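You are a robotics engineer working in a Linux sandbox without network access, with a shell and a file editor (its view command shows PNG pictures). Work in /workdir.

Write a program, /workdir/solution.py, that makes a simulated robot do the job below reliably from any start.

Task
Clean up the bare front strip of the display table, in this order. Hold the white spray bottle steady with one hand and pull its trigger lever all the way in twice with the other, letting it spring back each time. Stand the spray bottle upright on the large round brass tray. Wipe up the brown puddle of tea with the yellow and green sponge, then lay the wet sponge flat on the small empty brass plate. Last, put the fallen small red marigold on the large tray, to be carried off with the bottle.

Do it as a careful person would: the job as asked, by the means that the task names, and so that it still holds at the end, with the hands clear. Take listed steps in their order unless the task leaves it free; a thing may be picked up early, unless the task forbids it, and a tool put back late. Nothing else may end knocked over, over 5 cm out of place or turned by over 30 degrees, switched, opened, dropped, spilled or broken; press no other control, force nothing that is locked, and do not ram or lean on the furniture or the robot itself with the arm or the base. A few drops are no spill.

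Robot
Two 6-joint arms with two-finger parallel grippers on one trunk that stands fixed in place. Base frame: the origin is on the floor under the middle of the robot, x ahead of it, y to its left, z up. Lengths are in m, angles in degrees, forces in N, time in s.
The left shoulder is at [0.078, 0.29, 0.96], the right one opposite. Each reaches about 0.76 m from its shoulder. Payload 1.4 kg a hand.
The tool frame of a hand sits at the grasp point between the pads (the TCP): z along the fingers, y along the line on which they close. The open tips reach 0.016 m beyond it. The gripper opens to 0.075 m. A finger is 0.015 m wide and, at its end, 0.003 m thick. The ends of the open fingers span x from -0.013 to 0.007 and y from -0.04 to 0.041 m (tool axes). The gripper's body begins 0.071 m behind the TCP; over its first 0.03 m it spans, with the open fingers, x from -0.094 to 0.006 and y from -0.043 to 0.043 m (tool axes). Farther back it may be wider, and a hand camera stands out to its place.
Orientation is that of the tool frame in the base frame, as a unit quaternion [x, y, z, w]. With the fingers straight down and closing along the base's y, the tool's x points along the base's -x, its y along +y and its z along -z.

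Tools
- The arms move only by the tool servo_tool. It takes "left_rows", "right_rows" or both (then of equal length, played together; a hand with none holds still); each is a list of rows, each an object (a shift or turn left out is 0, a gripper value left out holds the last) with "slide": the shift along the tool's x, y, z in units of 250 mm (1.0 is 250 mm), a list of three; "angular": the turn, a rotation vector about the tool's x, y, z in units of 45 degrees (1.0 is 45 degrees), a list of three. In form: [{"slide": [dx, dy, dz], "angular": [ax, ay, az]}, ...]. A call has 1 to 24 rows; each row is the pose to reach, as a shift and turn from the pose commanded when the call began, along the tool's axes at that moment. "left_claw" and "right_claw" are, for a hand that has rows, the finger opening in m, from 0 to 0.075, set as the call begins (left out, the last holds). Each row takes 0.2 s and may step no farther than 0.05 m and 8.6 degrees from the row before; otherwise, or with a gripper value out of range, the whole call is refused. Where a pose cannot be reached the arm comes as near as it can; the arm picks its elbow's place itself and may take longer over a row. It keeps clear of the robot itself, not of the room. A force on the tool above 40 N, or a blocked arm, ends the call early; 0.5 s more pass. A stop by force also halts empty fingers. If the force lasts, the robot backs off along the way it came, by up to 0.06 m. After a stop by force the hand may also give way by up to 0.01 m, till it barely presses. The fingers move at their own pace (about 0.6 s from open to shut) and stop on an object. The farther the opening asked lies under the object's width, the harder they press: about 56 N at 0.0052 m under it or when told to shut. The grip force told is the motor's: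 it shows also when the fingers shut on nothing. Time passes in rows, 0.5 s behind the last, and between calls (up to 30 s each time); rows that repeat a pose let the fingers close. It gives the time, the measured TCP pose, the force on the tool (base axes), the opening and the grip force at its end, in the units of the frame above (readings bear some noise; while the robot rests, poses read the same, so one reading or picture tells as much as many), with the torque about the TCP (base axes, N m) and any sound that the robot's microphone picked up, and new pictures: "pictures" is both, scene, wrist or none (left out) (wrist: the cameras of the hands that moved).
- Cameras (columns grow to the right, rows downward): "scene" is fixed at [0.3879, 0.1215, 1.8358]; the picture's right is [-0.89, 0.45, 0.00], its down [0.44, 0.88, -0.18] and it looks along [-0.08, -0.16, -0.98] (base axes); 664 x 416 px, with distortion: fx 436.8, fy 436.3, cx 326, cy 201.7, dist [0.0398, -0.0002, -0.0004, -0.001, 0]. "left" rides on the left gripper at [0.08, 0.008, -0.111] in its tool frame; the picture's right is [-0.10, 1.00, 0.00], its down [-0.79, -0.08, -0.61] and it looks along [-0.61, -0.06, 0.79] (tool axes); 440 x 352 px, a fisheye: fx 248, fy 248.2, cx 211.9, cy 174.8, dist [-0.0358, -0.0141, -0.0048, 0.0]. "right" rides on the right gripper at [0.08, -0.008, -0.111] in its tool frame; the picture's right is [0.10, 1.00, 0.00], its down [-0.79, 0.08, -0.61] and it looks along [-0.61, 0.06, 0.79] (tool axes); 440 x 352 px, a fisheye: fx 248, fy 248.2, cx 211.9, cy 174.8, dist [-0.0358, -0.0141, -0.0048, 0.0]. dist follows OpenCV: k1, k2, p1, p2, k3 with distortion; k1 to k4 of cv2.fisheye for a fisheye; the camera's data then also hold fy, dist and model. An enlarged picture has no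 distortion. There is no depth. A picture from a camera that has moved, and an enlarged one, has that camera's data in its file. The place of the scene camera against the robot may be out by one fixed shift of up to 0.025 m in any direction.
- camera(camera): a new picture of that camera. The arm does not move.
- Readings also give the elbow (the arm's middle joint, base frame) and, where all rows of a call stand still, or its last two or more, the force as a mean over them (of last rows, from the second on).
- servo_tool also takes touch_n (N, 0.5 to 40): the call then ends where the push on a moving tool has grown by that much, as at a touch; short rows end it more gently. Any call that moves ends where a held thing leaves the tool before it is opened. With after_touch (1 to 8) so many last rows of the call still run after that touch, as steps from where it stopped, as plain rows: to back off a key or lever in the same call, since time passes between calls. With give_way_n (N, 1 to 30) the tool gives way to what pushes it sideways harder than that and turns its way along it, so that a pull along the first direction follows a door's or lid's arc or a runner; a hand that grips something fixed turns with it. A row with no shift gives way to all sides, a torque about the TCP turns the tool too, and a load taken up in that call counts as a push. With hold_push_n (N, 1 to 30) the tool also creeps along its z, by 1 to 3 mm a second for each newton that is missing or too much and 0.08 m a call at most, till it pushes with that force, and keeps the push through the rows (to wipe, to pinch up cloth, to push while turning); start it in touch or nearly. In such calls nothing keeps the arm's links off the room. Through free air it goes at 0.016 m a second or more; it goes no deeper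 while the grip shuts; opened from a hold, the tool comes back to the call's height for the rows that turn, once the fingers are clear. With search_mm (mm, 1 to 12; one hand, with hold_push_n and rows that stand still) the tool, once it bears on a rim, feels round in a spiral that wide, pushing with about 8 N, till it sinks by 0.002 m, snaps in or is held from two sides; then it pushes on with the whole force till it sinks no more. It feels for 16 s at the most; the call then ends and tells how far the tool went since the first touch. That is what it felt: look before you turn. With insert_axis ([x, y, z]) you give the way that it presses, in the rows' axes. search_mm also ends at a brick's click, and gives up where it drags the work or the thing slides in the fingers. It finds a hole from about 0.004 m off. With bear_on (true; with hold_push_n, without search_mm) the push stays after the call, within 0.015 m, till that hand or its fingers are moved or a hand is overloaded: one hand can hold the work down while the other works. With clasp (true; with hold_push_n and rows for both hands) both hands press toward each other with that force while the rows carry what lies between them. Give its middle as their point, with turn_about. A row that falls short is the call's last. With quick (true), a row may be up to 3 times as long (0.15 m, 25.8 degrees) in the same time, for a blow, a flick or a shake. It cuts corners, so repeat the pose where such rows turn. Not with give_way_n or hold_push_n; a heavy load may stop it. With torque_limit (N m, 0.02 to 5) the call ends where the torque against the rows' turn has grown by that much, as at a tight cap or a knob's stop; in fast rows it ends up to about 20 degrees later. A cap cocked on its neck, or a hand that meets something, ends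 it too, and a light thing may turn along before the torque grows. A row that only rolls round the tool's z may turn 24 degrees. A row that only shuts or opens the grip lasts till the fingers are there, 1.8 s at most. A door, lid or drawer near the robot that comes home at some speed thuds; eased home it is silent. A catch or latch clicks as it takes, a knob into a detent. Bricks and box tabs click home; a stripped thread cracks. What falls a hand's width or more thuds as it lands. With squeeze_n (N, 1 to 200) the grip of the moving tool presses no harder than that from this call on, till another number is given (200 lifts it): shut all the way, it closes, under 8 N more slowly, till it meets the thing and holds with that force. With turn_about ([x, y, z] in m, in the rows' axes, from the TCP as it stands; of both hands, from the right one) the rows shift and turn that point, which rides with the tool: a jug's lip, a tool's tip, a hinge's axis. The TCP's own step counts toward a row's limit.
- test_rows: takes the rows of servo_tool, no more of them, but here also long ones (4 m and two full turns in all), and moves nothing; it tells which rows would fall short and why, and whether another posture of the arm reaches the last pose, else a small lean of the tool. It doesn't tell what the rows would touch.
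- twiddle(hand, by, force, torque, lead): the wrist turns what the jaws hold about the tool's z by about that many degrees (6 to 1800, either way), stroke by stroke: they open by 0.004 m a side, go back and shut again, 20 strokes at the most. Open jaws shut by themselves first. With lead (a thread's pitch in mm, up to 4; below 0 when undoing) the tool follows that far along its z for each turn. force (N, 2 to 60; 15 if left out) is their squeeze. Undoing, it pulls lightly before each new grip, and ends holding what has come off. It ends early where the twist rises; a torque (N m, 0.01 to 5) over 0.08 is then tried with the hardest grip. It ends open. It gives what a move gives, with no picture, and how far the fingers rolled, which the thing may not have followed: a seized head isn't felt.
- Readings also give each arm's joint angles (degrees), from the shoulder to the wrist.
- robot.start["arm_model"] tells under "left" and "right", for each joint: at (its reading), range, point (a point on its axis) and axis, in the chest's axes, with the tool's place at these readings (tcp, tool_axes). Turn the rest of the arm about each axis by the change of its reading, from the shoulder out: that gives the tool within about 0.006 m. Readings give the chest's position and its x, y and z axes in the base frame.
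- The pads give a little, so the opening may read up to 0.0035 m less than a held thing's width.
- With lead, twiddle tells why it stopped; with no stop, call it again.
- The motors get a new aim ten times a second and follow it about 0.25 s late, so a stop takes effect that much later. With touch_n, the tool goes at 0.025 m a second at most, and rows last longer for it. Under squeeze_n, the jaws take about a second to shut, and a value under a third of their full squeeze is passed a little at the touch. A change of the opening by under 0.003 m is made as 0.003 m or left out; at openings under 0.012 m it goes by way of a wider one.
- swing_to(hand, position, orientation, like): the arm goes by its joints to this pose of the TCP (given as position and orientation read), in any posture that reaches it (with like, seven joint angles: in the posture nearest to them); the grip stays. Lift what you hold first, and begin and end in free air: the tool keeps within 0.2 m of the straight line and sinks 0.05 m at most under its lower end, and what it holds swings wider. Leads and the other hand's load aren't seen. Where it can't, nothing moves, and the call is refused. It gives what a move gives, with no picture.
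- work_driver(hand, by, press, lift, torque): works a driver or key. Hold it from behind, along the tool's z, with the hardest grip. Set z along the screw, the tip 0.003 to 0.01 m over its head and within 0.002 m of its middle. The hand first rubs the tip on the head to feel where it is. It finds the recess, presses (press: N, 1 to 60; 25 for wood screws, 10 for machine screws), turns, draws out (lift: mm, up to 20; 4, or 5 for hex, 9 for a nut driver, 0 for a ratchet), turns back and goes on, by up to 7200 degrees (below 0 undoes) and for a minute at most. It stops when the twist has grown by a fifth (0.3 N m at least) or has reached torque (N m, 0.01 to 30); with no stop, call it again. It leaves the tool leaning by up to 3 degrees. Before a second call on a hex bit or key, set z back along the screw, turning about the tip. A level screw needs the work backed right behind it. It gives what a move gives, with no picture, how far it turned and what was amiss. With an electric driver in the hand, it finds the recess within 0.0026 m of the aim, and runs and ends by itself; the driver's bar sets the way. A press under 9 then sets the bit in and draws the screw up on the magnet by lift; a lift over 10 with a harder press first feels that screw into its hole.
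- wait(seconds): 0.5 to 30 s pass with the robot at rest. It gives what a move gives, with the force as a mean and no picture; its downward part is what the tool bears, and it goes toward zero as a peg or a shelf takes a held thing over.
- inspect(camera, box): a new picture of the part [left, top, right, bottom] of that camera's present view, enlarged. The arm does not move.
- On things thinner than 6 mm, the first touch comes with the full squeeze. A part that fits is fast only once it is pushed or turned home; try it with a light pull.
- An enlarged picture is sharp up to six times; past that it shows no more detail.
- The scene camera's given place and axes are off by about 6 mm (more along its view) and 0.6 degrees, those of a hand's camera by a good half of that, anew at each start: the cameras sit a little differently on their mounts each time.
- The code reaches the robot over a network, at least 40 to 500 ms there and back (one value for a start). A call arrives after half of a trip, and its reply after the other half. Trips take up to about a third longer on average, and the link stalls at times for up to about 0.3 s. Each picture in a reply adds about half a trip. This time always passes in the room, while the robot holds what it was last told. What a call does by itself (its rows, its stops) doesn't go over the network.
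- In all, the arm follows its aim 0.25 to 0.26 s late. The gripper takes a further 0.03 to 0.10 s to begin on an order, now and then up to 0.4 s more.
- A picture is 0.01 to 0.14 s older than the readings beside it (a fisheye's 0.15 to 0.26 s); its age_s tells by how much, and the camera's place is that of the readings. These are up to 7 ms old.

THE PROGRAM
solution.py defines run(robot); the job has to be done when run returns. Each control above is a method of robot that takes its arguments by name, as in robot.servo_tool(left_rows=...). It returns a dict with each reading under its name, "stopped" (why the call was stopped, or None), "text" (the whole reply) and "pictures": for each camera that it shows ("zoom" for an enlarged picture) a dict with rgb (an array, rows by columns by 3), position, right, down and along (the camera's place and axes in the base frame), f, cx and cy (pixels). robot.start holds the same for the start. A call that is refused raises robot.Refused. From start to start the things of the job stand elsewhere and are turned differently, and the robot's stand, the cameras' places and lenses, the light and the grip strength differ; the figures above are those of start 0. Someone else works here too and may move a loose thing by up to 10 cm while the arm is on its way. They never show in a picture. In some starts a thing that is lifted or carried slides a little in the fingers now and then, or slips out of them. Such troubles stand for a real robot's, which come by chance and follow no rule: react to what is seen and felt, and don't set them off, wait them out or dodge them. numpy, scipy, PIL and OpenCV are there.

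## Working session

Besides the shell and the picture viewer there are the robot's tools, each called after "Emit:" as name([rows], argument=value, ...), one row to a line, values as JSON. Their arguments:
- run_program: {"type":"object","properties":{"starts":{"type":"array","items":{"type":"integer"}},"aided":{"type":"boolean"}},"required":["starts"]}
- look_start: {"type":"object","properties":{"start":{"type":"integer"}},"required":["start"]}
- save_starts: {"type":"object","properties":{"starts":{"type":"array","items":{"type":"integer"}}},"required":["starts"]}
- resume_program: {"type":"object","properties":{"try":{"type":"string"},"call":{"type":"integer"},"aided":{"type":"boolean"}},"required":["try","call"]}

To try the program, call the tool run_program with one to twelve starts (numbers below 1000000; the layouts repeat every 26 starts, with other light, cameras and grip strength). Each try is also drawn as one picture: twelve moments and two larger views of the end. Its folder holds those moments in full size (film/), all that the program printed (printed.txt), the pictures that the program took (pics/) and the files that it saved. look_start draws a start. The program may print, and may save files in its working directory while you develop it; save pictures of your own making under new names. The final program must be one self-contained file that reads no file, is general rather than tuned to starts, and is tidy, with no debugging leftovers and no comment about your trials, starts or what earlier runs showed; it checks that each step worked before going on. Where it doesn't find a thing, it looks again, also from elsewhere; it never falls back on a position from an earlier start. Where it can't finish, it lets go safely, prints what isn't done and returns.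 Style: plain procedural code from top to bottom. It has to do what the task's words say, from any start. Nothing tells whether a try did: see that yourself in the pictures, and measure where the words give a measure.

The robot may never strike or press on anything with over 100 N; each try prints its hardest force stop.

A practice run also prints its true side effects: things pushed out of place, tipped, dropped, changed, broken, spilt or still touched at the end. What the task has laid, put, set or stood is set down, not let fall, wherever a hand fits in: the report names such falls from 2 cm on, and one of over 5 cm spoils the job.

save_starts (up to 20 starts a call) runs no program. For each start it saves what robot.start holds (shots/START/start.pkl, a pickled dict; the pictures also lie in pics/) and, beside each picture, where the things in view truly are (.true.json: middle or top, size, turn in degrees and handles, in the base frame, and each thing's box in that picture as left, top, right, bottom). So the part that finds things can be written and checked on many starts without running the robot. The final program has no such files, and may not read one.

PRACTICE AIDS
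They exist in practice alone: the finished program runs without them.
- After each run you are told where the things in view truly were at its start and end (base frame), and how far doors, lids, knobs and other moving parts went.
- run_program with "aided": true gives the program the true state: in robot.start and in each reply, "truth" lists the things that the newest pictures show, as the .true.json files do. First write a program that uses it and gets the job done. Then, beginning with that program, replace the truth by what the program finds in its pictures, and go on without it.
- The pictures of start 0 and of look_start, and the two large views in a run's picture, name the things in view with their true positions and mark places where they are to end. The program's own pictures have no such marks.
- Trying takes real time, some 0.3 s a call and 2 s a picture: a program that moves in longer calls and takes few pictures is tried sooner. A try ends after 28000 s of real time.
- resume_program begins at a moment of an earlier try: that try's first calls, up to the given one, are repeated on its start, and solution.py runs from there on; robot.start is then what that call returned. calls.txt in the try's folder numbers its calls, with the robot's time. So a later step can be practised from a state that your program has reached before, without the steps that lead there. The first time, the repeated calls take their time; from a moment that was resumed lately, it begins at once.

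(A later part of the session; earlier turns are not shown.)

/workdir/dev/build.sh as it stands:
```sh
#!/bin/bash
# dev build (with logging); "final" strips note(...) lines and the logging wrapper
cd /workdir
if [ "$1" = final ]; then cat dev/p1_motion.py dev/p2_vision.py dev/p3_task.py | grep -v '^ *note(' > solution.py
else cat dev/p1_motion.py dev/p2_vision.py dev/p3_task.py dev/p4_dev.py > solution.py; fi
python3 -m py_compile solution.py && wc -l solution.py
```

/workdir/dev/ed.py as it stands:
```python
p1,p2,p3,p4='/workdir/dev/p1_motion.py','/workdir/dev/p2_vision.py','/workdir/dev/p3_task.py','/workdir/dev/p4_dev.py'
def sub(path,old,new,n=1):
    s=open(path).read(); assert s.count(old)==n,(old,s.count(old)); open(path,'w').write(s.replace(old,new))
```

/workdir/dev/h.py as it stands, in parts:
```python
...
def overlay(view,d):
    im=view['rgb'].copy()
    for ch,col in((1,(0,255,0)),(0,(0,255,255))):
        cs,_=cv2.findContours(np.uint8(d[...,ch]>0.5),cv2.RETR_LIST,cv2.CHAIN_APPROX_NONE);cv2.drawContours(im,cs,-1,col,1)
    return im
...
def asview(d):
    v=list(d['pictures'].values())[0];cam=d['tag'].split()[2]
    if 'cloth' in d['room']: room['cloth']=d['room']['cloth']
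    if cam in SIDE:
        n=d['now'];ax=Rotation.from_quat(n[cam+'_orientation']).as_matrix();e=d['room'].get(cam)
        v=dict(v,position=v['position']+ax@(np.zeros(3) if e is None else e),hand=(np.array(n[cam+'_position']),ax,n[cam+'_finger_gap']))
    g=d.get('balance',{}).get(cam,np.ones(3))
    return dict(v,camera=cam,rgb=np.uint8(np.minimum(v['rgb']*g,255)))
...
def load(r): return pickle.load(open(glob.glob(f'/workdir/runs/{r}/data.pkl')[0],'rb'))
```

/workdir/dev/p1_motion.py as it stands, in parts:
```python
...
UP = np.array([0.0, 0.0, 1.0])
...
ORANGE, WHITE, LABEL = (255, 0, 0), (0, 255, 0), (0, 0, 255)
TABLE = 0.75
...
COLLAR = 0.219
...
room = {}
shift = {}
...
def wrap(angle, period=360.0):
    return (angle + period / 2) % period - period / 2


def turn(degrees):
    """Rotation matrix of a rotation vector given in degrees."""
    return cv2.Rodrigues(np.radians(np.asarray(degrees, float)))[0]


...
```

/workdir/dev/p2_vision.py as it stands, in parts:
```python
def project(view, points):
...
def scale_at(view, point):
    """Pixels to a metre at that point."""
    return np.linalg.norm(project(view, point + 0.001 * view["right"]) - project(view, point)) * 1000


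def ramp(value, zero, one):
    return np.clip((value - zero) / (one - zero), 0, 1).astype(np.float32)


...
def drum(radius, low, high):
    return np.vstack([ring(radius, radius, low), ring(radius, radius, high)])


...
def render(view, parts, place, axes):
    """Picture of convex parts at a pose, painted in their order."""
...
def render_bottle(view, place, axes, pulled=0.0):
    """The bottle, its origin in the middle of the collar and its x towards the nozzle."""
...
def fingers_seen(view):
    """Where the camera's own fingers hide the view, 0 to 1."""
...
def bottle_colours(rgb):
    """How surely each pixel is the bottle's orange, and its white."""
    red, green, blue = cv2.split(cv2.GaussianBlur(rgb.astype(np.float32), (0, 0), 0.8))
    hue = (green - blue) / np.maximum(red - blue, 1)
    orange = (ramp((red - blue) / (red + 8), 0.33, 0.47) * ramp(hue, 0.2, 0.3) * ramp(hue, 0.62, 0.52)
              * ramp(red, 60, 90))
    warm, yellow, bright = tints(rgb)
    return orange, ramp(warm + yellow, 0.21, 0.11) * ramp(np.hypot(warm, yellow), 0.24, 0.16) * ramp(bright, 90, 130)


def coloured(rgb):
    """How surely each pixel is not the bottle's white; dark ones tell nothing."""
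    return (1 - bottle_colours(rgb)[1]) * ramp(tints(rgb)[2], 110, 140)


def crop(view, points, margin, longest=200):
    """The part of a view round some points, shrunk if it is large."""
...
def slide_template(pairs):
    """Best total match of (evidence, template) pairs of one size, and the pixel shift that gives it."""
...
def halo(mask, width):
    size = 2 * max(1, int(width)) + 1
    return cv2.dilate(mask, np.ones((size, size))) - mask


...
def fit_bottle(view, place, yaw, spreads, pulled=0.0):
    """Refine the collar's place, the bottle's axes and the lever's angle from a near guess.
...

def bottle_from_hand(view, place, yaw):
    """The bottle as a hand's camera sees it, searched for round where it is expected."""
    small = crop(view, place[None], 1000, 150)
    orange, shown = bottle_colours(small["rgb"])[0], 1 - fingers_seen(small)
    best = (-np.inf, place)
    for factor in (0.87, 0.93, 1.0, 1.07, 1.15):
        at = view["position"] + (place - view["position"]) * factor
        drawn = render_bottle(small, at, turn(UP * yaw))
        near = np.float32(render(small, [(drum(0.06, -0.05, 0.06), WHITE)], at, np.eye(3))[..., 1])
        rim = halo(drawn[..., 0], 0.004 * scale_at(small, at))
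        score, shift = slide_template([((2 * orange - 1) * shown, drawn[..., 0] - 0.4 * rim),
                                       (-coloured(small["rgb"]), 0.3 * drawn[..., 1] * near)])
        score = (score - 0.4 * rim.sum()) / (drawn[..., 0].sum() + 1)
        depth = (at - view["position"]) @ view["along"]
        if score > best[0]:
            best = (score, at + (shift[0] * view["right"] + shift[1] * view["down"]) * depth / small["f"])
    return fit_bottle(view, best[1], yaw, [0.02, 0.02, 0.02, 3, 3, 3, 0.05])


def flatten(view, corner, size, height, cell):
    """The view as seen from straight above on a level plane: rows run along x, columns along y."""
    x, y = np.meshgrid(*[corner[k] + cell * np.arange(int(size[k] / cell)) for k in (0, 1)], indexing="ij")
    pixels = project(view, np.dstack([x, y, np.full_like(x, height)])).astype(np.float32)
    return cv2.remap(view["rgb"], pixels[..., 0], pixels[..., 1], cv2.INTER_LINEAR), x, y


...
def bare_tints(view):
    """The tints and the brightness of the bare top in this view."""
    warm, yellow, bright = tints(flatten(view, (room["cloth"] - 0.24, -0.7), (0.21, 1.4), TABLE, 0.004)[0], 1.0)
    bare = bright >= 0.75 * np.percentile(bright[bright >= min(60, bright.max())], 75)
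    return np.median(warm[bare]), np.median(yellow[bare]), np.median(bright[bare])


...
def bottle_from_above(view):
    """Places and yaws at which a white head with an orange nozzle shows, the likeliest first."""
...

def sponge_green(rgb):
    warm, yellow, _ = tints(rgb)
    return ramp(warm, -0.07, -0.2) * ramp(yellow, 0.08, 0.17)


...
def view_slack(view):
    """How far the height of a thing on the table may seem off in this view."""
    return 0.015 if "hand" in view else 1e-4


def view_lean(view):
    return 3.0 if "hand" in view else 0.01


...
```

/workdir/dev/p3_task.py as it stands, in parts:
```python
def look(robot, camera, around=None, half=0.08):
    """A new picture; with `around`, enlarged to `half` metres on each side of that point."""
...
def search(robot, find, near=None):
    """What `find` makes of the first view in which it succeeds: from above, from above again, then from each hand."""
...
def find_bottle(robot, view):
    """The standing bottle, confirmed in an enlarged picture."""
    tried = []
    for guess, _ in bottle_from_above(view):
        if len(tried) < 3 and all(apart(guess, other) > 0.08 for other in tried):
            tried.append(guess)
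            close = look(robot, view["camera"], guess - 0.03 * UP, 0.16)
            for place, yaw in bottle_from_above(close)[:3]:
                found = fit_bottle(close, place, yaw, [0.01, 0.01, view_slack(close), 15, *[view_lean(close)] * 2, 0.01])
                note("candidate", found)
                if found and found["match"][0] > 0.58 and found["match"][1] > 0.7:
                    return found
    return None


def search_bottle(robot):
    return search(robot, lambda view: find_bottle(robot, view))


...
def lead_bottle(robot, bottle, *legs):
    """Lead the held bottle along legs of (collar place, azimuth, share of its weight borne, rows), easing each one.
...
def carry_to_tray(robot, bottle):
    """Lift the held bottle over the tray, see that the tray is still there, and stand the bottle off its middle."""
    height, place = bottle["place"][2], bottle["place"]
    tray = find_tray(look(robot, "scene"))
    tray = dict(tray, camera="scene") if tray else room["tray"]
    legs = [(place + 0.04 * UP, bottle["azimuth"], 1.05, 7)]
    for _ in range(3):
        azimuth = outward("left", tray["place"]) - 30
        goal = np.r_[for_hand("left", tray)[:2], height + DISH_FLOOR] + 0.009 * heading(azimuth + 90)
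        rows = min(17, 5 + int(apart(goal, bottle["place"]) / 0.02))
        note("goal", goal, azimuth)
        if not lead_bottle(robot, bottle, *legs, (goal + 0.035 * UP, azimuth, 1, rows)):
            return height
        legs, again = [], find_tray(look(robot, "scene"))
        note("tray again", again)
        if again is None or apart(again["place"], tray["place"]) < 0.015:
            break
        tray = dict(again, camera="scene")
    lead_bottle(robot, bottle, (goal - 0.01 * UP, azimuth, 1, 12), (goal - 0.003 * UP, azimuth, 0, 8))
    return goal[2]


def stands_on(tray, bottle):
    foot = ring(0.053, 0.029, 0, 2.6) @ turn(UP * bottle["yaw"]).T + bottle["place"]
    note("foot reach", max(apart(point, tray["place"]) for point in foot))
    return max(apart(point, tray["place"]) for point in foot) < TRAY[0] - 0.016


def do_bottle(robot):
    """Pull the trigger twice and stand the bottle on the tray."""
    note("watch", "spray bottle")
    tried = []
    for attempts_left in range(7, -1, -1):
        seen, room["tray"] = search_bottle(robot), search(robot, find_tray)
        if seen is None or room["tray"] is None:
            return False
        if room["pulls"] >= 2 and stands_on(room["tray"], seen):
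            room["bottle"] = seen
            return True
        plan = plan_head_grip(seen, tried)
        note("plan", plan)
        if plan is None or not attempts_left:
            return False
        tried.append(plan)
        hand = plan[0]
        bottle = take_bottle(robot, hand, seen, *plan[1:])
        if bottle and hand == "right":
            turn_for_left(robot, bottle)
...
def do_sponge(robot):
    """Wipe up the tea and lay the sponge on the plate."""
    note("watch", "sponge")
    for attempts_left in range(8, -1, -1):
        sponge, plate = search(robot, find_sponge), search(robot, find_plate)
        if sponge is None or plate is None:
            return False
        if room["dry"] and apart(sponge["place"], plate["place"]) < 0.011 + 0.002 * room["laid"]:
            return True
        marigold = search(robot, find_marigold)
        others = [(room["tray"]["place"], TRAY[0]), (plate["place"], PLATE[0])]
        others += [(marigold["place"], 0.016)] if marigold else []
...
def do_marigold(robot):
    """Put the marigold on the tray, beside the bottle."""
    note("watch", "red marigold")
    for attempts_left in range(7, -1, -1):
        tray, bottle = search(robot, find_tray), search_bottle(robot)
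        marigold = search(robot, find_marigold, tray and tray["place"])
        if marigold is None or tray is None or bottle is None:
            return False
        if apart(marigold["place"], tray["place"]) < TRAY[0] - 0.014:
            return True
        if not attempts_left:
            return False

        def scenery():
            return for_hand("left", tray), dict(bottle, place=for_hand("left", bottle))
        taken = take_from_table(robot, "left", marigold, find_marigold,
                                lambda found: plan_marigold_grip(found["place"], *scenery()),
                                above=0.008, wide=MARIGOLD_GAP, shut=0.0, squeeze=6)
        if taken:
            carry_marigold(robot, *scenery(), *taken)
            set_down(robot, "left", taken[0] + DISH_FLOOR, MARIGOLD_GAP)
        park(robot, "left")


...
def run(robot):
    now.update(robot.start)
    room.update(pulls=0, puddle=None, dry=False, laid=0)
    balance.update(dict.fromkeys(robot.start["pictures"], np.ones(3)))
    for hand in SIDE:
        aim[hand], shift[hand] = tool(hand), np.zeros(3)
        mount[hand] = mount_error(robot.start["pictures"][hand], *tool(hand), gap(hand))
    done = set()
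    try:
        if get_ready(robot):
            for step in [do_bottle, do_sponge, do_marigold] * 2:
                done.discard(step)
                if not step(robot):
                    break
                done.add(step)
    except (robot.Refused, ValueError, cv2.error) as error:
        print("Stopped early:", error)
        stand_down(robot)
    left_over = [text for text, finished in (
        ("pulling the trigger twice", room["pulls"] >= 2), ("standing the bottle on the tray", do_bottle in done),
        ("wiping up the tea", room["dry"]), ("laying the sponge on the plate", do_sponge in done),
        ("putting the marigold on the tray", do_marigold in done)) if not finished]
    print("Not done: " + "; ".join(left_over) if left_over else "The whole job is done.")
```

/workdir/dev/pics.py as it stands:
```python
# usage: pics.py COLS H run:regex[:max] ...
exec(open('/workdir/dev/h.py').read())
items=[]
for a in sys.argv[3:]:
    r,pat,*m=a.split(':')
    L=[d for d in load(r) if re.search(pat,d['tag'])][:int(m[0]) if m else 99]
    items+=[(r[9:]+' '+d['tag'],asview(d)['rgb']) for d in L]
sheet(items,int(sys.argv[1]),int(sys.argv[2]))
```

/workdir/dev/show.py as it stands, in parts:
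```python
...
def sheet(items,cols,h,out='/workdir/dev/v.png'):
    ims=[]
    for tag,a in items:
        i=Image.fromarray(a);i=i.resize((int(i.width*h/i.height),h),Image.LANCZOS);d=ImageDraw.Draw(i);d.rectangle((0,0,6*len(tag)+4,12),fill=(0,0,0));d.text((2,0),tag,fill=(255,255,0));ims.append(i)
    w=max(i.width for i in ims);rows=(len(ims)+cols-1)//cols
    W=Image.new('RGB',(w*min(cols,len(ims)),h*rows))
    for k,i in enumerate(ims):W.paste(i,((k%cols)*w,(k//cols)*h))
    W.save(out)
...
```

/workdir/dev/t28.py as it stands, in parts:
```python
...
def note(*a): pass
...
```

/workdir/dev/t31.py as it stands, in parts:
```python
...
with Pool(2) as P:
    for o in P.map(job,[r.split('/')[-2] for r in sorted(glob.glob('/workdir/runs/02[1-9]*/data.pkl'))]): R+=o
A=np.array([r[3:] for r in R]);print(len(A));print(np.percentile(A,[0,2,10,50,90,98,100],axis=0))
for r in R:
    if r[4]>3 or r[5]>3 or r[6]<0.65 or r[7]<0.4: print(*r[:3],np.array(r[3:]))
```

View /workdir/dev/v.png

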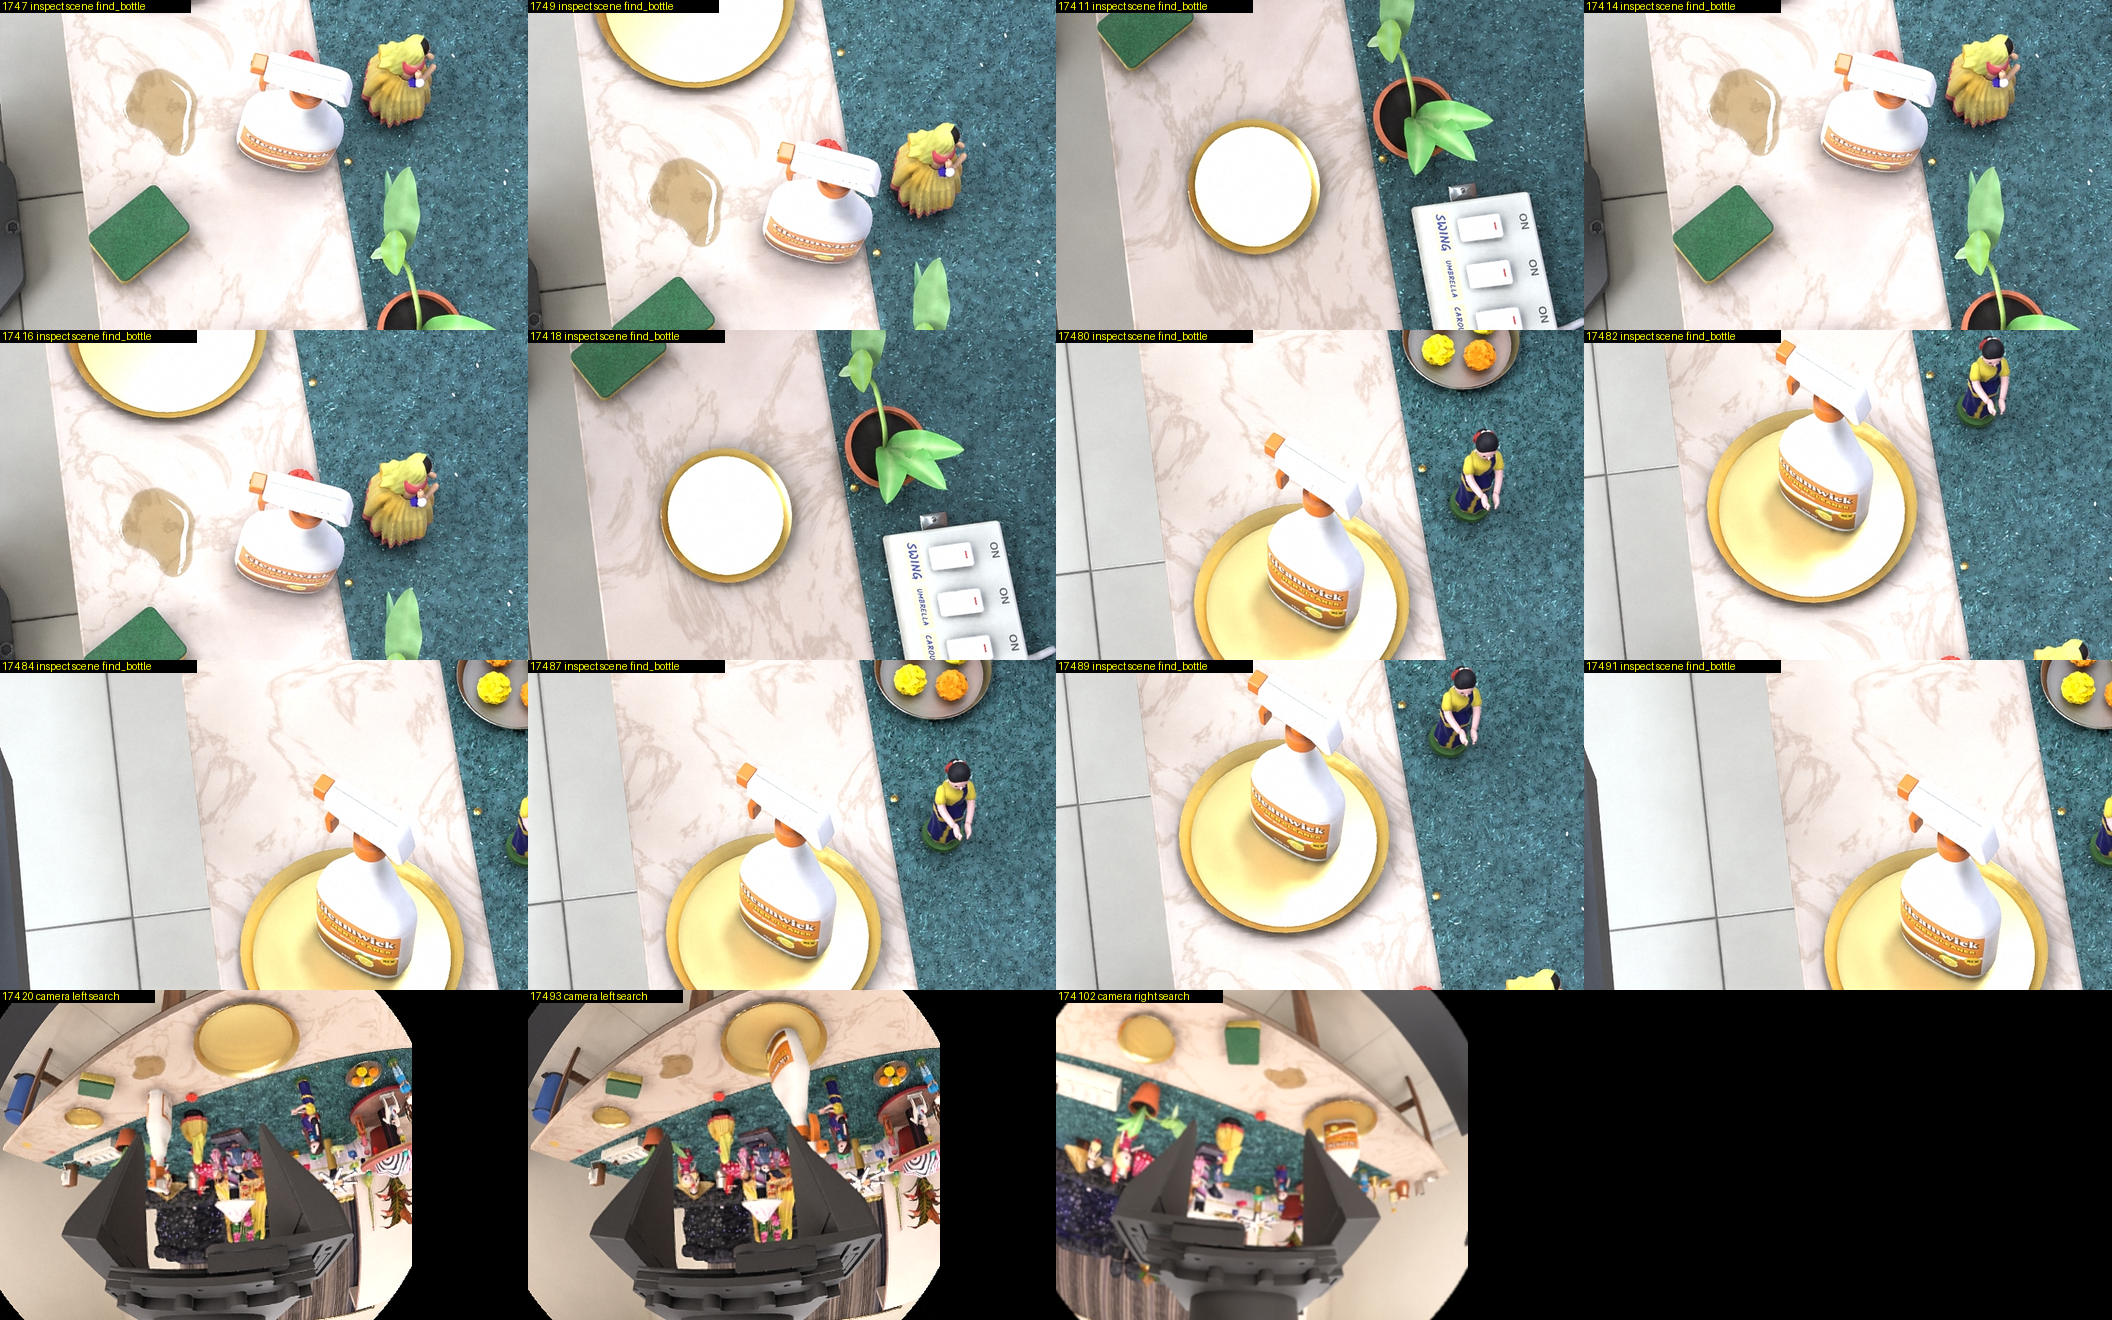

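```bash
cd /workdir && cat > dev/t34.py <<'EOF'
exec(open('/workdir/dev/h.py').read())
D=load('031_start174');items=[]
for d in D:
    k=int(d['tag'].split()[0])
    if k in (7,80):
        v=asview(d);T=[t for t in [e for e in D if e['tag'].startswith(f'{k-1} ')][0]['truth'] if t['name']=='spray bottle'][0]
        p=np.array(T['centre']);p[2]=TABLE+COLLAR;yaw=T['yaw']+180
        f=fit_bottle(v,p+[0.008,0,0],yaw,[0.01,0.01,1e-4,15,.01,.01,.01]);print(k,p,yaw,f)
        print([(a,b) for a,b in bottle_from_above(v)[:6]])
        c=crop(v,f['place'][None],0.1*scale_at(v,f['place']),400);o,w=bottle_colours(c['rgb'])
        items+=[('',overlay(c,render_bottle(c,f['place'],turn(UP*f['yaw'])))),('',np.uint8(np.dstack([o,w,0*o])*255))]
        for nm,q in (('nozzle',[0.053,0,0.047]),('collar',[0,0,0]),('head',[0,0,0.051])):
            u=project(v,f['place']+turn(UP*f['yaw'])@q).astype(int);print(nm,v['rgb'][u[1]-1:u[1]+2,u[0]-1:u[0]+2].mean((0,1)))
        print(d['balance'],bare_tints(v))
sheet(items,4,330)
EOF
python3 dev/t34.py; grep -h "candidate" runs/031_start177/log.txt | head -12
```

```text
7 [ 0.58 -0.09  0.97] 158.0 {'place': array([ 0.59, -0.09,  0.97]), 'yaw': np.float64(159.19488642694185), 'lean': array([ 0., -0.,  0.]), 'pulled': np.float64(0.00023084439356481186), 'match': (np.float32(0.50721383), np.float32(0.9765086))}
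[(array([ 0.56, -0.06,  0.97]), np.int64(290)), (array([ 0.56, -0.16,  0.97]), np.int64(70)), (array([ 0.54, -0.15,  0.97]), np.int64(50)), (array([ 0.52, -0.11,  0.97]), np.int64(0)), (array([ 0.58, -0.16,  0.97]), np.int64(100)), (array([ 0.52, -0.1 ,  0.97]), np.int64(350))]
nozzle [254.33 227.89 186.11]
collar [238.78 239.   239.44]
head [247.56 250.22 251.  ]
{'scene': array([1., 1., 1.]), 'right': array([1.03, 1.01, 0.98]), 'left': array([1.1 , 1.04, 1.  ])} (np.float32(0.031062841), np.float32(0.015454054), np.float32(252.55898))
80 [0.5  0.22 0.97] 138.0 {'place': array([0.51, 0.22, 0.97]), 'yaw': np.float64(137.94966172745262), 'lean': array([ 0., -0.,  0.]), 'pulled': np.float64(-0.00043780707773785236), 'match': (np.float32(0.7484329), np.float32(0.988424))}
[(array([0.53, 0.23, 0.97]), np.int64(230)), (array([0.54, 0.23, 0.97]), np.int64(230)), (array([0.54, 0.23, 0.97]), np.int64(230)), (array([0.54, 0.23, 0.97]), np.int64(220)), (array([0.52, 0.13, 0.97]), np.int64(110)), (array([0.54, 0.22, 0.97]), np.int64(220))]
nozzle [254.   187.56  97.  ]
collar [254.89 254.56 254.33]
head [238.89 242.11 244.56]
{'scene': array([1., 1., 1.]), 'right': array([1.03, 1.01, 0.98]), 'left': array([1.1 , 1.04, 1.  ])} (np.float32(0.02821827), np.float32(0.02196455), np.float32(252.84781))
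   # candidate {place=[ 0.5987 -0.014   0.969 ] yaw=281.2 lean=[ 0. -0.] match=(0.5582 0.9769)}
   # candidate {place=[ 0.5039 -0.1534  0.969 ] yaw=126.3 lean=[ 0. -0.] match=(0.2296 0.8584)}
   # candidate {place=[ 0.5053 -0.1708  0.969 ] yaw=136.8 lean=[ 0. -0.] match=(0.2135 0.9084)}
   # candidate {place=[ 0.544  -0.3077  0.969 ] yaw=202 lean=[ 0. -0.] match=(0.2263 0.9752)}
   # candidate {place=[ 0.5468 -0.3429  0.969 ] yaw=165 lean=[ 0. -0.] match=(0.224 0.9289)}
   # candidate {place=[ 0.5481 -0.3257  0.969 ] yaw=180.8 lean=[ 0. -0.] match=(0.2166 0.972)}
   # candidate {place=[ 0.5988 -0.0141  0.969 ] yaw=281.1 lean=[-0. -0.] match=(0.5584 0.9765)}
   # candidate {place=[ 0.5046 -0.1718  0.969 ] yaw=136 lean=[ 0. -0.] match=(0.2166 0.9207)}
   # candidate {place=[ 0.5029 -0.1534  0.969 ] yaw=125.6 lean=[ 0. -0.] match=(0.243 0.8575)}
   # candidate {place=[ 0.5987 -0.014   0.969 ] yaw=281.2 lean=[ 0. -0.] match=(0.5604 0.9768)}
   # candidate {place=[ 0.5047 -0.1721  0.969 ] yaw=136.1 lean=[ 0. -0.] match=(0.2152 0.9068)}
   # candidate {place=[ 0.5842 -0.1218  0.969 ] yaw=68.86 lean=[-0.  0.] match=(0.2762 0.6897)}
```

View /workdir/dev/v.png

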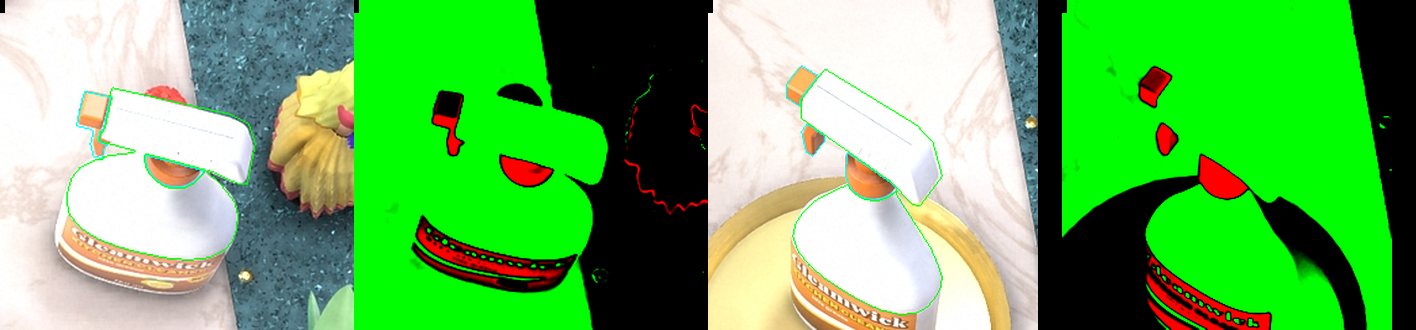

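```bash
cd /workdir && cp dev/p2_vision.py dev/p2_before.py && python3 - <<'EOF'
exec(open('/workdir/dev/ed.py').read())
sub(p2,'''    """How surely each pixel is the bottle's orange, and its white."""
    red, green, blue = cv2.split(cv2.GaussianBlur(rgb.astype(np.float32), (0, 0), 0.8))
    hue = (green - blue) / np.maximum(red - blue, 1)
    orange = (ramp((red - blue) / (red + 8), 0.33, 0.47) * ramp(hue, 0.2, 0.3) * ramp(hue, 0.62, 0.52)
              * ramp(red, 60, 90))
''','''    """How surely each pixel is the bottle's orange, and its white. Where red clips, orange looks paler and yellower."""
    red, green, blue = cv2.split(cv2.GaussianBlur(rgb.astype(np.float32), (0, 0), 0.8))
    hue, clipped = (green - blue) / np.maximum(red - blue, 1), ramp(red, 240, 252)
    orange = (ramp((red - blue) / (red + 8) + 0.18 * clipped, 0.33, 0.47) * ramp(hue, 0.2, 0.3)
              * ramp(hue - 0.09 * clipped, 0.62, 0.52) * ramp(red, 60, 90))
''')
s=open(p2).read();a=s.index('def bottle_from_hand');b=s.index('def flatten')
s=s[:a]+'''def slide_bottle(view, guesses):
    """Each (place, yaw) guess slid across the view to where its orange fits best; the best of them first."""
    small = crop(view, guesses[0][0][None], 1000, 150)
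    orange = (2 * bottle_colours(small["rgb"])[0] - 1) * (1 - fingers_seen(small))
    found = []
    for place, yaw in guesses:
        drawn = render_bottle(small, place, turn(UP * yaw))
        near = np.float32(render(small, [(drum(0.06, -0.05, 0.06), WHITE)], place, np.eye(3))[..., 1])
        rim = halo(drawn[..., 0], 0.004 * scale_at(small, place))
        score, (across, down) = slide_template([(orange, drawn[..., 0] - 0.4 * rim),
                                                (-coloured(small["rgb"]), 0.3 * drawn[..., 1] * near)])
        depth = (place - view["position"]) @ view["along"]
        found.append(((score - 0.4 * rim.sum()) / (drawn[..., 0].sum() + 1),
                      place + (across * view["right"] + down * view["down"]) * depth / small["f"], yaw))
    return [entry[1:] for entry in sorted(found, key=lambda entry: -entry[0])]


def bottle_from_hand(view, place, yaw):
    """The bottle as a hand's camera sees it, searched for round where it is expected."""
    guesses = [(view["position"] + (place - view["position"]) * factor, yaw) for factor in (0.87, 0.93, 1.0, 1.07, 1.15)]
    return fit_bottle(view, *slide_bottle(view, guesses)[0], [0.02, 0.02, 0.02, 3, 3, 3, 0.05])


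'''+s[b:]
a=s.index('def sponge_green')
s=s[:a]+'''def standing_bottle(view, near):
    """The upright bottle in an enlarged view round `near`, at any yaw."""
    guesses = bottle_from_above(view)[:2]
    for place, yaw in slide_bottle(view, [(near, yaw) for yaw in range(0, 360, 15)])[:2]:
        sight = place - view["position"]
        guesses.append((place + sight * (near[2] - place[2]) / sight[2], yaw))
    spreads = [0.01, 0.01, view_slack(view), 15, view_lean(view), view_lean(view), 0.01]
    fits = [fit_bottle(view, place, yaw, spreads) for place, yaw in guesses]
    fits = [fit for fit in fits if fit and fit["match"][0] > 0.56 and fit["match"][1] > 0.7]
    return max(fits, key=lambda fit: np.prod(fit["match"]), default=None)


'''+s[a:]
open(p2,'w').write(s)
sub(p3,'''            close = look(robot, view["camera"], guess - 0.03 * UP, 0.16)
            for place, yaw in bottle_from_above(close)[:3]:
                found = fit_bottle(close, place, yaw, [0.01, 0.01, view_slack(close), 15, *[view_lean(close)] * 2, 0.01])
                note("candidate", found)
                if found and found["match"][0] > 0.58 and found["match"][1] > 0.7:
                    return found
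''','''            found = standing_bottle(look(robot, view["camera"], guess - 0.03 * UP, 0.16), guess)
            note("candidate", found)
            if found:
                return found
''')
EOF
cat > dev/t35.py <<'EOF'
# standing_bottle on logged close-ups: per run the first, one on the tray, and all that don't show the bottle
exec(open('/workdir/dev/h.py').read())
from multiprocessing import Pool
def job(r):
    D=load(r);out=[];T=None;done=[]
    for d in D:
        if ' camera ' in d['tag']: T=next((t for t in d['truth'] or [] if t['name']=='spray bottle'),T)
        if 'inspect' not in d['tag'] or 'find_bottle' not in d['tag'] or T is None or T.get('tilt',0)>5: continue
        v=asview(d);h,w=v['rgb'].shape[:2]
        ray=v['along']+v['right']*((w-1)/2-v['cx'])/v['f']+v['down']*((h-1)/2-v['cy'])/v['f']
        g=v['position']+ray*(TABLE+COLLAR-0.03-v['position'][2])/ray[2]+0.03*UP
        p=np.array(T['centre']);key=(v['camera'],*np.round(g[:2]/0.05),*np.round(p[:2]/0.1))
        if key in done or np.linalg.norm(g)>2: continue
        done.append(key);t0=time.process_time();f=standing_bottle(v,g)
        out.append((r[:3]+r[9:],d['tag'].split()[0],v['camera'],np.linalg.norm((g-p)[:2]),f and np.linalg.norm((f['place']-p)[:2]),f and wrap(f['yaw']-T['yaw']-180),f and f['match'],time.process_time()-t0))
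    return out
R=[]
with Pool(2) as P:
    for o in P.map(job,[r.split('/')[-2] for r in sorted(glob.glob(f'/workdir/runs/{sys.argv[1]}_*/data.pkl'))]): R+=o
good=[r for r in R if r[6] and r[4]<0.04 and abs(r[5])<12]
print(len(R),len(good),np.percentile([(*r[6],abs(r[5]),r[7]) for r in good],[0,2,10,50,100],axis=0).T)
print('wrong',[r for r in R if r[6] and r not in good])
print('missed',[(*r[:3],round(r[3],2)) for r in R if not r[6] and r[3]<0.13])
EOF
time python3 dev/t35.py '031'
```

```text
41 33 [[0.68 0.69 0.78 0.85 0.89]
 [0.79 0.8  0.91 0.96 0.99]
 [0.01 0.02 0.05 0.53 6.  ]
 [1.12 1.13 1.19 1.35 1.68]]
wrong []
missed [('031174', '95', 'left', np.float64(0.12))]
real	0m31.330s
user	0m58.005s
sys	0m1.303s
```

```bash
cd /workdir && time python3 dev/t35.py '0[23][0-9]' 2>&1 | sed 's/np.float[0-9]*//g' | cut -c1-1500; cat dev/t11.py | head -40
```

```text
198 187 [[ 0.57  0.72  0.78  0.85  0.91]
 [ 0.76  0.83  0.89  0.95  0.99]
 [ 0.    0.02  0.07  0.58 11.11]
 [ 1.01  1.09  1.18  1.33  1.83]]
wrong [('023124', '87', 'scene', (0.0478111397067302), (0.0483847671472375), (-2.924492478250585), ((0.87587917), (0.9651763)), 1.7234926000000002)]
missed [('021106', '149', 'scene', (0.06)), ('031174', '95', 'left', (0.12))]
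exec(open('/workdir/dev/h.py').read())
import os
from multiprocessing import Pool
def job(a):
    s,cast=a
    S=pickle.load(open(f'/workdir/shots/{s}/start.pkl','rb'));v=S['pictures']['scene']
    room['cloth']=c0=find_cloth(v)['place'][0]
    if cast[0]:
        g=np.exp([cast[0],0,-cast[1]])*colour_gains(v);g=g/g.min()*cast[2]
        v=dict(v,rgb=np.uint8(np.where(v['rgb'].min(-1,keepdims=True)>250,255,np.clip(v['rgb']*g,0,255))))
    c=find_cloth(v)
    if c is None or abs(c['place'][0]-c0)>.01: return f'{s} {cast} nocloth'
    room['cloth']=c['place'][0]
    v=dict(v,rgb=np.uint8(np.minimum(v['rgb']*colour_gains(v),255)))
    T=truth(s);t=T['spray bottle'];p=np.array(t['centre'])
    g=bottle_from_above(v)
    d=[k for k,(pl,y) in enumerate(g) if np.linalg.norm((pl-p)[:2])<0.04 and abs(wrap(y-t['yaw'],180))<20]
    out=[]
    if d[:1]!=[0]: out.append(f'rank {d[:1]}')
    for k,(pl,y) in enumerate(g[:4]):
        f=fit_bottle(v,pl,y,[.01,.01,1e-4,15,.01,.01,.01])
        if not f: continue
        good=np.linalg.norm((f['place']-p)[:2])<0.04 and abs(wrap(f['yaw']-t['yaw'],180))<10
        if d and k==d[0] and (f['match'][0]<.5 or f['match'][1]<.8): out.append(f'true {np.array(f["match"])}')
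        if not good and f['match'][0]>.5 and f['match'][1]>.6: out.append(f'false {np.array(f["match"])}')
    for name,find in (('sponge',find_sponge),('large brass tray',find_tray),('empty brass plate',find_plate),('red marigold',find_marigold)):
        if name not in T: continue
        f=find(v)
        if f and np.linalg.norm((f['place']-T[name]['centre'])[:2])>.04: out.append('WRONG '+name)
        if not f: out.append('no '+name.split()[-1])
    return f'{s} {cast} '+'; '.join(out) if out else None
if __name__=='__main__':
    print(list(truth(0)))
    with Pool(os.cpu_count()) as P:
        for cast in ((0,0,1),(-.12,-.1,.92),(.11,.09,.85)):
            print(' | '.join(r.replace(str(cast),'') for r in P.map(job,[(s,cast) for s in range(40)]) if r),'\n')
real	2m37.051s
user	4m32.692s
sys	0m9.162s
```

```bash
cd /workdir && python3 - <<'EOF'
exec(open('/workdir/dev/ed.py').read())
sub(p3,'''    """Lift the held bottle over the tray, see that the tray is still there, and stand the bottle off its middle."""''',
'''    """Lift the held bottle over the tray, see that the tray is still there, and stand the bottle off its middle.

    Gives the collar's height at which to let go."""''')
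sub(p3,'''    lead_bottle(robot, bottle, (goal - 0.01 * UP, azimuth, 1, 12), (goal - 0.003 * UP, azimuth, 0, 8))
    return goal[2]
''','''    lead_bottle(robot, bottle, (goal - 0.01 * UP, azimuth, 1, 12), (goal - 0.003 * UP, azimuth, 0, 8))
    room["bottle"] = dict(place=goal - shift["left"], yaw=azimuth + bottle["facing"], camera="scene")
    return goal[2]
''')
sub(p3,'''        seen, room["tray"] = search_bottle(robot), search(robot, find_tray)
        if seen is None or room["tray"] is None:
            return False
        if room["pulls"] >= 2 and stands_on(room["tray"], seen):
            room["bottle"] = seen
            return True
''','''        seen, tray = search_bottle(robot), search(robot, find_tray)
        if seen is None or tray is None:
            return False
        room["tray"] = tray
        room["bottle"] = seen if room["pulls"] >= 2 and stands_on(tray, seen) else None
        if room["bottle"]:
            return True
''')
sub(p3,'''    """Wipe up the tea and lay the sponge on the plate."""
    note("watch", "sponge")
''','''    """Once the bottle has been stood on the tray, wipe up the tea and lay the sponge on the plate."""
    note("watch", "sponge")
    if room["bottle"] is None:
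        return False
''')
sub(p3,'''    """Put the marigold on the tray, beside the bottle."""
    note("watch", "red marigold")
''','''    """Once the sponge has been laid down, put the marigold on the tray, beside the bottle."""
    note("watch", "red marigold")
    if room["bottle"] is None or not room["laid"]:
        return False
''')
sub(p3,'''        tray, bottle = search(robot, find_tray), search_bottle(robot)
        marigold = search(robot, find_marigold, tray and tray["place"])
        if marigold is None or tray is None or bottle is None:
''','''        tray, bottle = search(robot, find_tray), search_bottle(robot) or room["bottle"]
        marigold = search(robot, find_marigold, tray and tray["place"])
        if marigold is None or tray is None:
''')
sub(p3,'room.update(pulls=0, puddle=None,','room.update(pulls=0, bottle=None, puddle=None,')
sub(p3,'''                if not step(robot):
                    break
                done.add(step)
''','''                if step(robot):
                    done.add(step)
''')
sub(p3,'print("Not done: " +','print("Not done, or not seen to be done: " +')
EOF
dev/build.sh; python3 dev/pics.py 3 260 '021_start106:^149 ' '031_start174:^95 ' '023_start124:^87 '
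```

```text
1415 solution.py
```

View /workdir/dev/v.png

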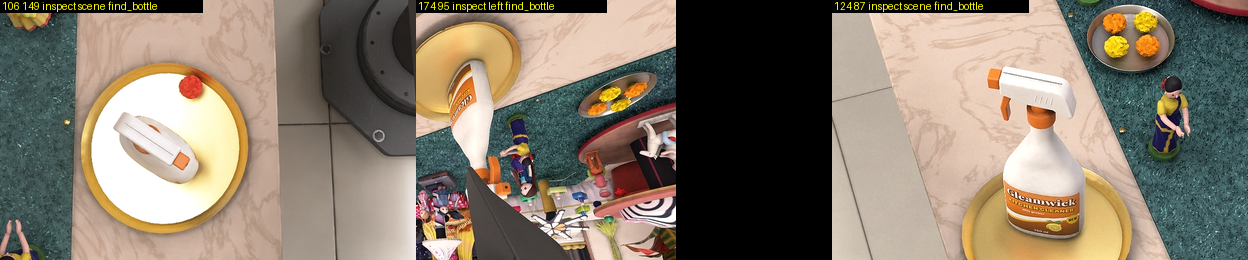

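```bash
cd /workdir && cat > dev/t34.py <<'EOF'
exec(open('/workdir/dev/h.py').read())
D=load('021_start106');items=[]
for d in D:
    k=int(d['tag'].split()[0])
    if k in (149,):
        v=asview(d);T=[t for t in [e for e in D if e['tag'].startswith(f'{k-1} ')][0]['truth'] if t['name']=='spray bottle'][0]
        p=np.array(T['centre']);p[2]=TABLE+COLLAR;yaw=T['yaw']+180
        print(p,yaw,d['balance'] if 'balance' in d else None,bare_tints(v))
        for pl,y in bottle_from_above(v)[:3]+slide_bottle(v,[(p+[.05,0.03,0],y) for y in range(0,360,15)])[:3]:
            f=fit_bottle(v,pl,y,[0.01,0.01,1e-4,15,.01,.01,.01]);print(pl,y,f['place'],round(f['yaw']),np.array(f['match']))
        f=fit_bottle(v,p,yaw,[0.01,0.01,1e-4,15,.01,.01,.01]);print(f)
        c=crop(v,f['place'][None],0.1*scale_at(v,f['place']),400);o,w=bottle_colours(c['rgb'])
        items+=[('',overlay(c,render_bottle(c,f['place'],turn(UP*f['yaw'])))),('',np.uint8(np.dstack([o,w,0*o])*255))]
sheet(items,2,330)
EOF
python3 dev/t34.py; grep candidate runs/021_start106/log.txt | tail -2
```

```text
[0.51 0.27 0.97] 146.0 {'scene': array([1.06, 1.  , 1.03]), 'right': array([1.  , 1.03, 1.12]), 'left': array([1.  , 1.02, 1.09])} (np.float32(0.13941312), np.float32(0.10105443), np.float32(214.44437))
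[0.49 0.25 0.97] 110 [0.5  0.25 0.97] 111 [0.51 0.86]
[0.53 0.32 0.97] 200 [0.53 0.32 0.97] 201 [0.46 0.83]
[0.52 0.27 0.97] 140 [0.52 0.27 0.97] 145 [0.78 0.76]
[0.71 0.23 0.99] 90 [0.71 0.23 0.99] 90 [0. 0.]
[0.71 0.26 0.98] 105 [0.71 0.26 0.98] 103 [0. 0.]
[0.25 0.1  1.03] 180 [0.25 0.1  1.03] 180 [0. 0.]
{'place': array([0.51, 0.26, 0.97]), 'yaw': np.float64(131.55946116890792), 'lean': array([-0., -0.,  0.]), 'pulled': np.float64(0.0), 'match': (np.float32(0.53165656), np.float32(0.86083585))}
   # candidate {place=[0.5258 0.3156 0.969 ] yaw=199.7 lean=[-0. -0.] match=(0.471 0.8283)}
   # candidate {place=[0.5205 0.2684 0.969 ] yaw=146.2 lean=[-0. -0.] match=(0.7841 0.7541)}
```

View /workdir/dev/v.png

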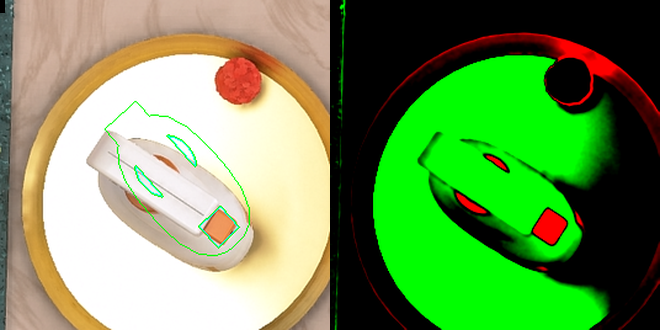

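```bash
cd /workdir && python3 - <<'EOF'
exec(open('/workdir/dev/ed.py').read())
s=open(p2).read();a=s.index('def slide_bottle');b=s.index('def bottle_from_hand')
s=s[:a]+'''def slide_bottle(view, guesses):
    """Each (place, yaw) guess slid across the view to where its top fits best; the best of them first."""
    small = crop(view, guesses[0][0][None], 1000, 200)
    orange = (2 * bottle_colours(small["rgb"])[0] - 1) * (1 - fingers_seen(small))
    not_white = coloured(small["rgb"])
    found = []
    for place, yaw in guesses:
        drawn = render_bottle(small, place, turn(UP * yaw))
        parts = drawn[..., 0] / (drawn[..., 0].sum() + 1)
        white = drawn[..., 1] * render(small, [(drum(0.06, -0.05, 0.06), WHITE)], place, np.eye(3))[..., 1]
        rim = 0.4 * halo(parts, 0.004 * scale_at(small, place))
        score, (across, down) = slide_template([(orange, parts - rim), (-not_white, 0.7 * white / (white.sum() + 1))])
        depth = (place - view["position"]) @ view["along"]
        found.append((score - rim.sum(), place + (across * view["right"] + down * view["down"]) * depth / small["f"], yaw))
    return [entry[1:] for entry in sorted(found, key=lambda entry: -entry[0])]


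'''+s[b:]
open(p2,'w').write(s)
sub(p2,'guesses = bottle_from_above(view)[:2]','guesses = bottle_from_above(view)[:3]')
EOF
python3 dev/t34.py; sed -i 's/if r\[4\]>3 or r\[5\]>3 or r\[6\]<0.65 or r\[7\]<0.4/if abs(r[4]-r[5])>1.5 or r[6]<0.7/; s/02\[1-9\]\*/0[23][0-9]*/' dev/t31.py; python3 dev/t31.py;  python3 dev/t35.py '0[23][0-9]' 2>&1 | sed 's/np.float[0-9]*//g' | cut -c1-700
```

```text
[0.51 0.27 0.97] 146.0 {'scene': array([1.06, 1.  , 1.03]), 'right': array([1.  , 1.03, 1.12]), 'left': array([1.  , 1.02, 1.09])} (np.float32(0.13941312), np.float32(0.10105443), np.float32(214.44437))
[0.49 0.25 0.97] 110 [0.5  0.25 0.97] 111 [0.51 0.86]
[0.53 0.32 0.97] 200 [0.53 0.32 0.97] 201 [0.46 0.83]
[0.52 0.27 0.97] 140 [0.52 0.27 0.97] 145 [0.78 0.76]
[0.21 0.17 1.01] 270 [0.2  0.17 1.01] 208 [0. 0.]
[0.21 0.37 0.95] 90 [0.21 0.37 0.95] 96 [0.   0.86]
[0.71 0.3  0.97] 105 [0.71 0.3  0.97] 105 [0. 0.]
{'place': array([0.51, 0.26, 0.97]), 'yaw': np.float64(131.55946116890792), 'lean': array([-0., -0.,  0.]), 'pulled': np.float64(0.0), 'match': (np.float32(0.53165656), np.float32(0.86083585))}
292
[[150.     0.03   0.03   0.74   0.31   0.73   0.31]
 [193.38   0.06   0.05   0.79   0.37   0.79   0.37]
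 [224.     0.11   0.1    0.83   0.52   0.83   0.53]
 [249.     0.51   0.55   0.88   0.67   0.87   0.66]
 [255.     2.65   2.27   0.92   0.95   0.92   0.95]
 [255.     6.13   5.14   0.94   0.98   0.94   0.98]
 [255.    43.88  43.25   0.95   0.99   0.95   0.98]]
021_start111 left 0 [219.     0.93   2.44   0.88   0.94   0.85   0.92]
021_start14 left 0 [220.     0.74   2.35   0.87   0.9    0.86   0.9 ]
021_start14 left 1 [227.    10.39   2.76   0.88   0.88   0.86   0.86]
024_start137 left 0 [255.     2.65   0.89   0.85   0.88   0.85   0.88]
024_start138 left 0 [254.     0.56   2.3    0.87   0.97   0.87   0.97]
026_start143 left 0 [254.     0.21   2.16   0.92   0.96   0.92   0.95]
028_start141 left 0 [226.     2.04   0.37   0.79   0.73   0.8    0.73]
028_start151 left 1 [255.     5.48   0.2    0.91   0.6    0.86   0.61]
028_start160 left 1 [255.     2.72   1.04   0.92   0.84   0.89   0.84]
029_start150 left 0 [255.     3.35   0.11   0.84   0.61   0.84   0.6 ]
198 189 [[ 0.57  0.72  0.77  0.85  0.91]
 [ 0.76  0.82  0.89  0.95  0.99]
 [ 0.02  0.03  0.1   0.59 11.11]
 [ 0.85  0.93  1.    1.35  2.32]]
wrong [('023124', '87', 'scene', (0.0478111397067302), (0.0483847671472375), (-2.924492478250585), ((0.87587917), (0.9651763)), 1.7111003050000022)]
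missed []
```

```bash
cd /workdir && cat > dev/t36.py <<'EOF'
exec(open('/workdir/dev/h.py').read())
d=[d for d in load('021_start106') if d['tag'].startswith('149 ')][0];view=asview(d)
for place in (np.array([0.5205,0.2684,0.969]),np.array([0.56,0.30,0.969])):
  small = crop(view, place[None], 1000, 200)
  orange = (2 * bottle_colours(small["rgb"])[0] - 1);not_white = coloured(small["rgb"])
  for yaw in (90,150):
    drawn = render_bottle(small, place, turn(UP * yaw))
    parts = drawn[..., 0] / (drawn[..., 0].sum() + 1)
    white = drawn[..., 1] * render(small, [(drum(0.06, -0.05, 0.06), WHITE)], place, np.eye(3))[..., 1]
    rim = 0.4 * halo(parts, 0.004 * scale_at(small, place))
    print(yaw,small['rgb'].shape,drawn[...,0].sum(),rim.sum(),slide_template([(orange, parts - rim)]),slide_template([(orange, parts - rim), (-not_white, 0.7 * white / (white.sum() + 1))]),(orange*parts).sum(),(orange*rim).sum(),(not_white*white).sum()/white.sum())
EOF
python3 dev/t36.py | sed 's/np.float[0-9]*//g'
```

```text
90 (125, 200, 3) 98.85098 0.3053177 ((0.10550262), array([ 31., -50.])) ((0.0581711), array([125.,  41.])) -0.989985 -0.30439076 0.22891569
150 (125, 200, 3) 90.513725 0.436373 ((0.2540612), array([0., 1.])) ((0.083587214), array([-1.,  0.])) -0.16124348 -0.40366536 0.249462
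90 (125, 200, 3) 105.615685 0.30212972 ((0.050443243), array([141.,  27.])) ((0.02805189), array([141.,  27.])) -0.9405273 -0.2971446 0.19783886
150 (125, 200, 3) 94.286285 0.43983865 ((0.23475112), array([ 16., -14.])) ((0.07862034), array([ 16., -14.])) -0.98950523 -0.43983865 0.22905484
```

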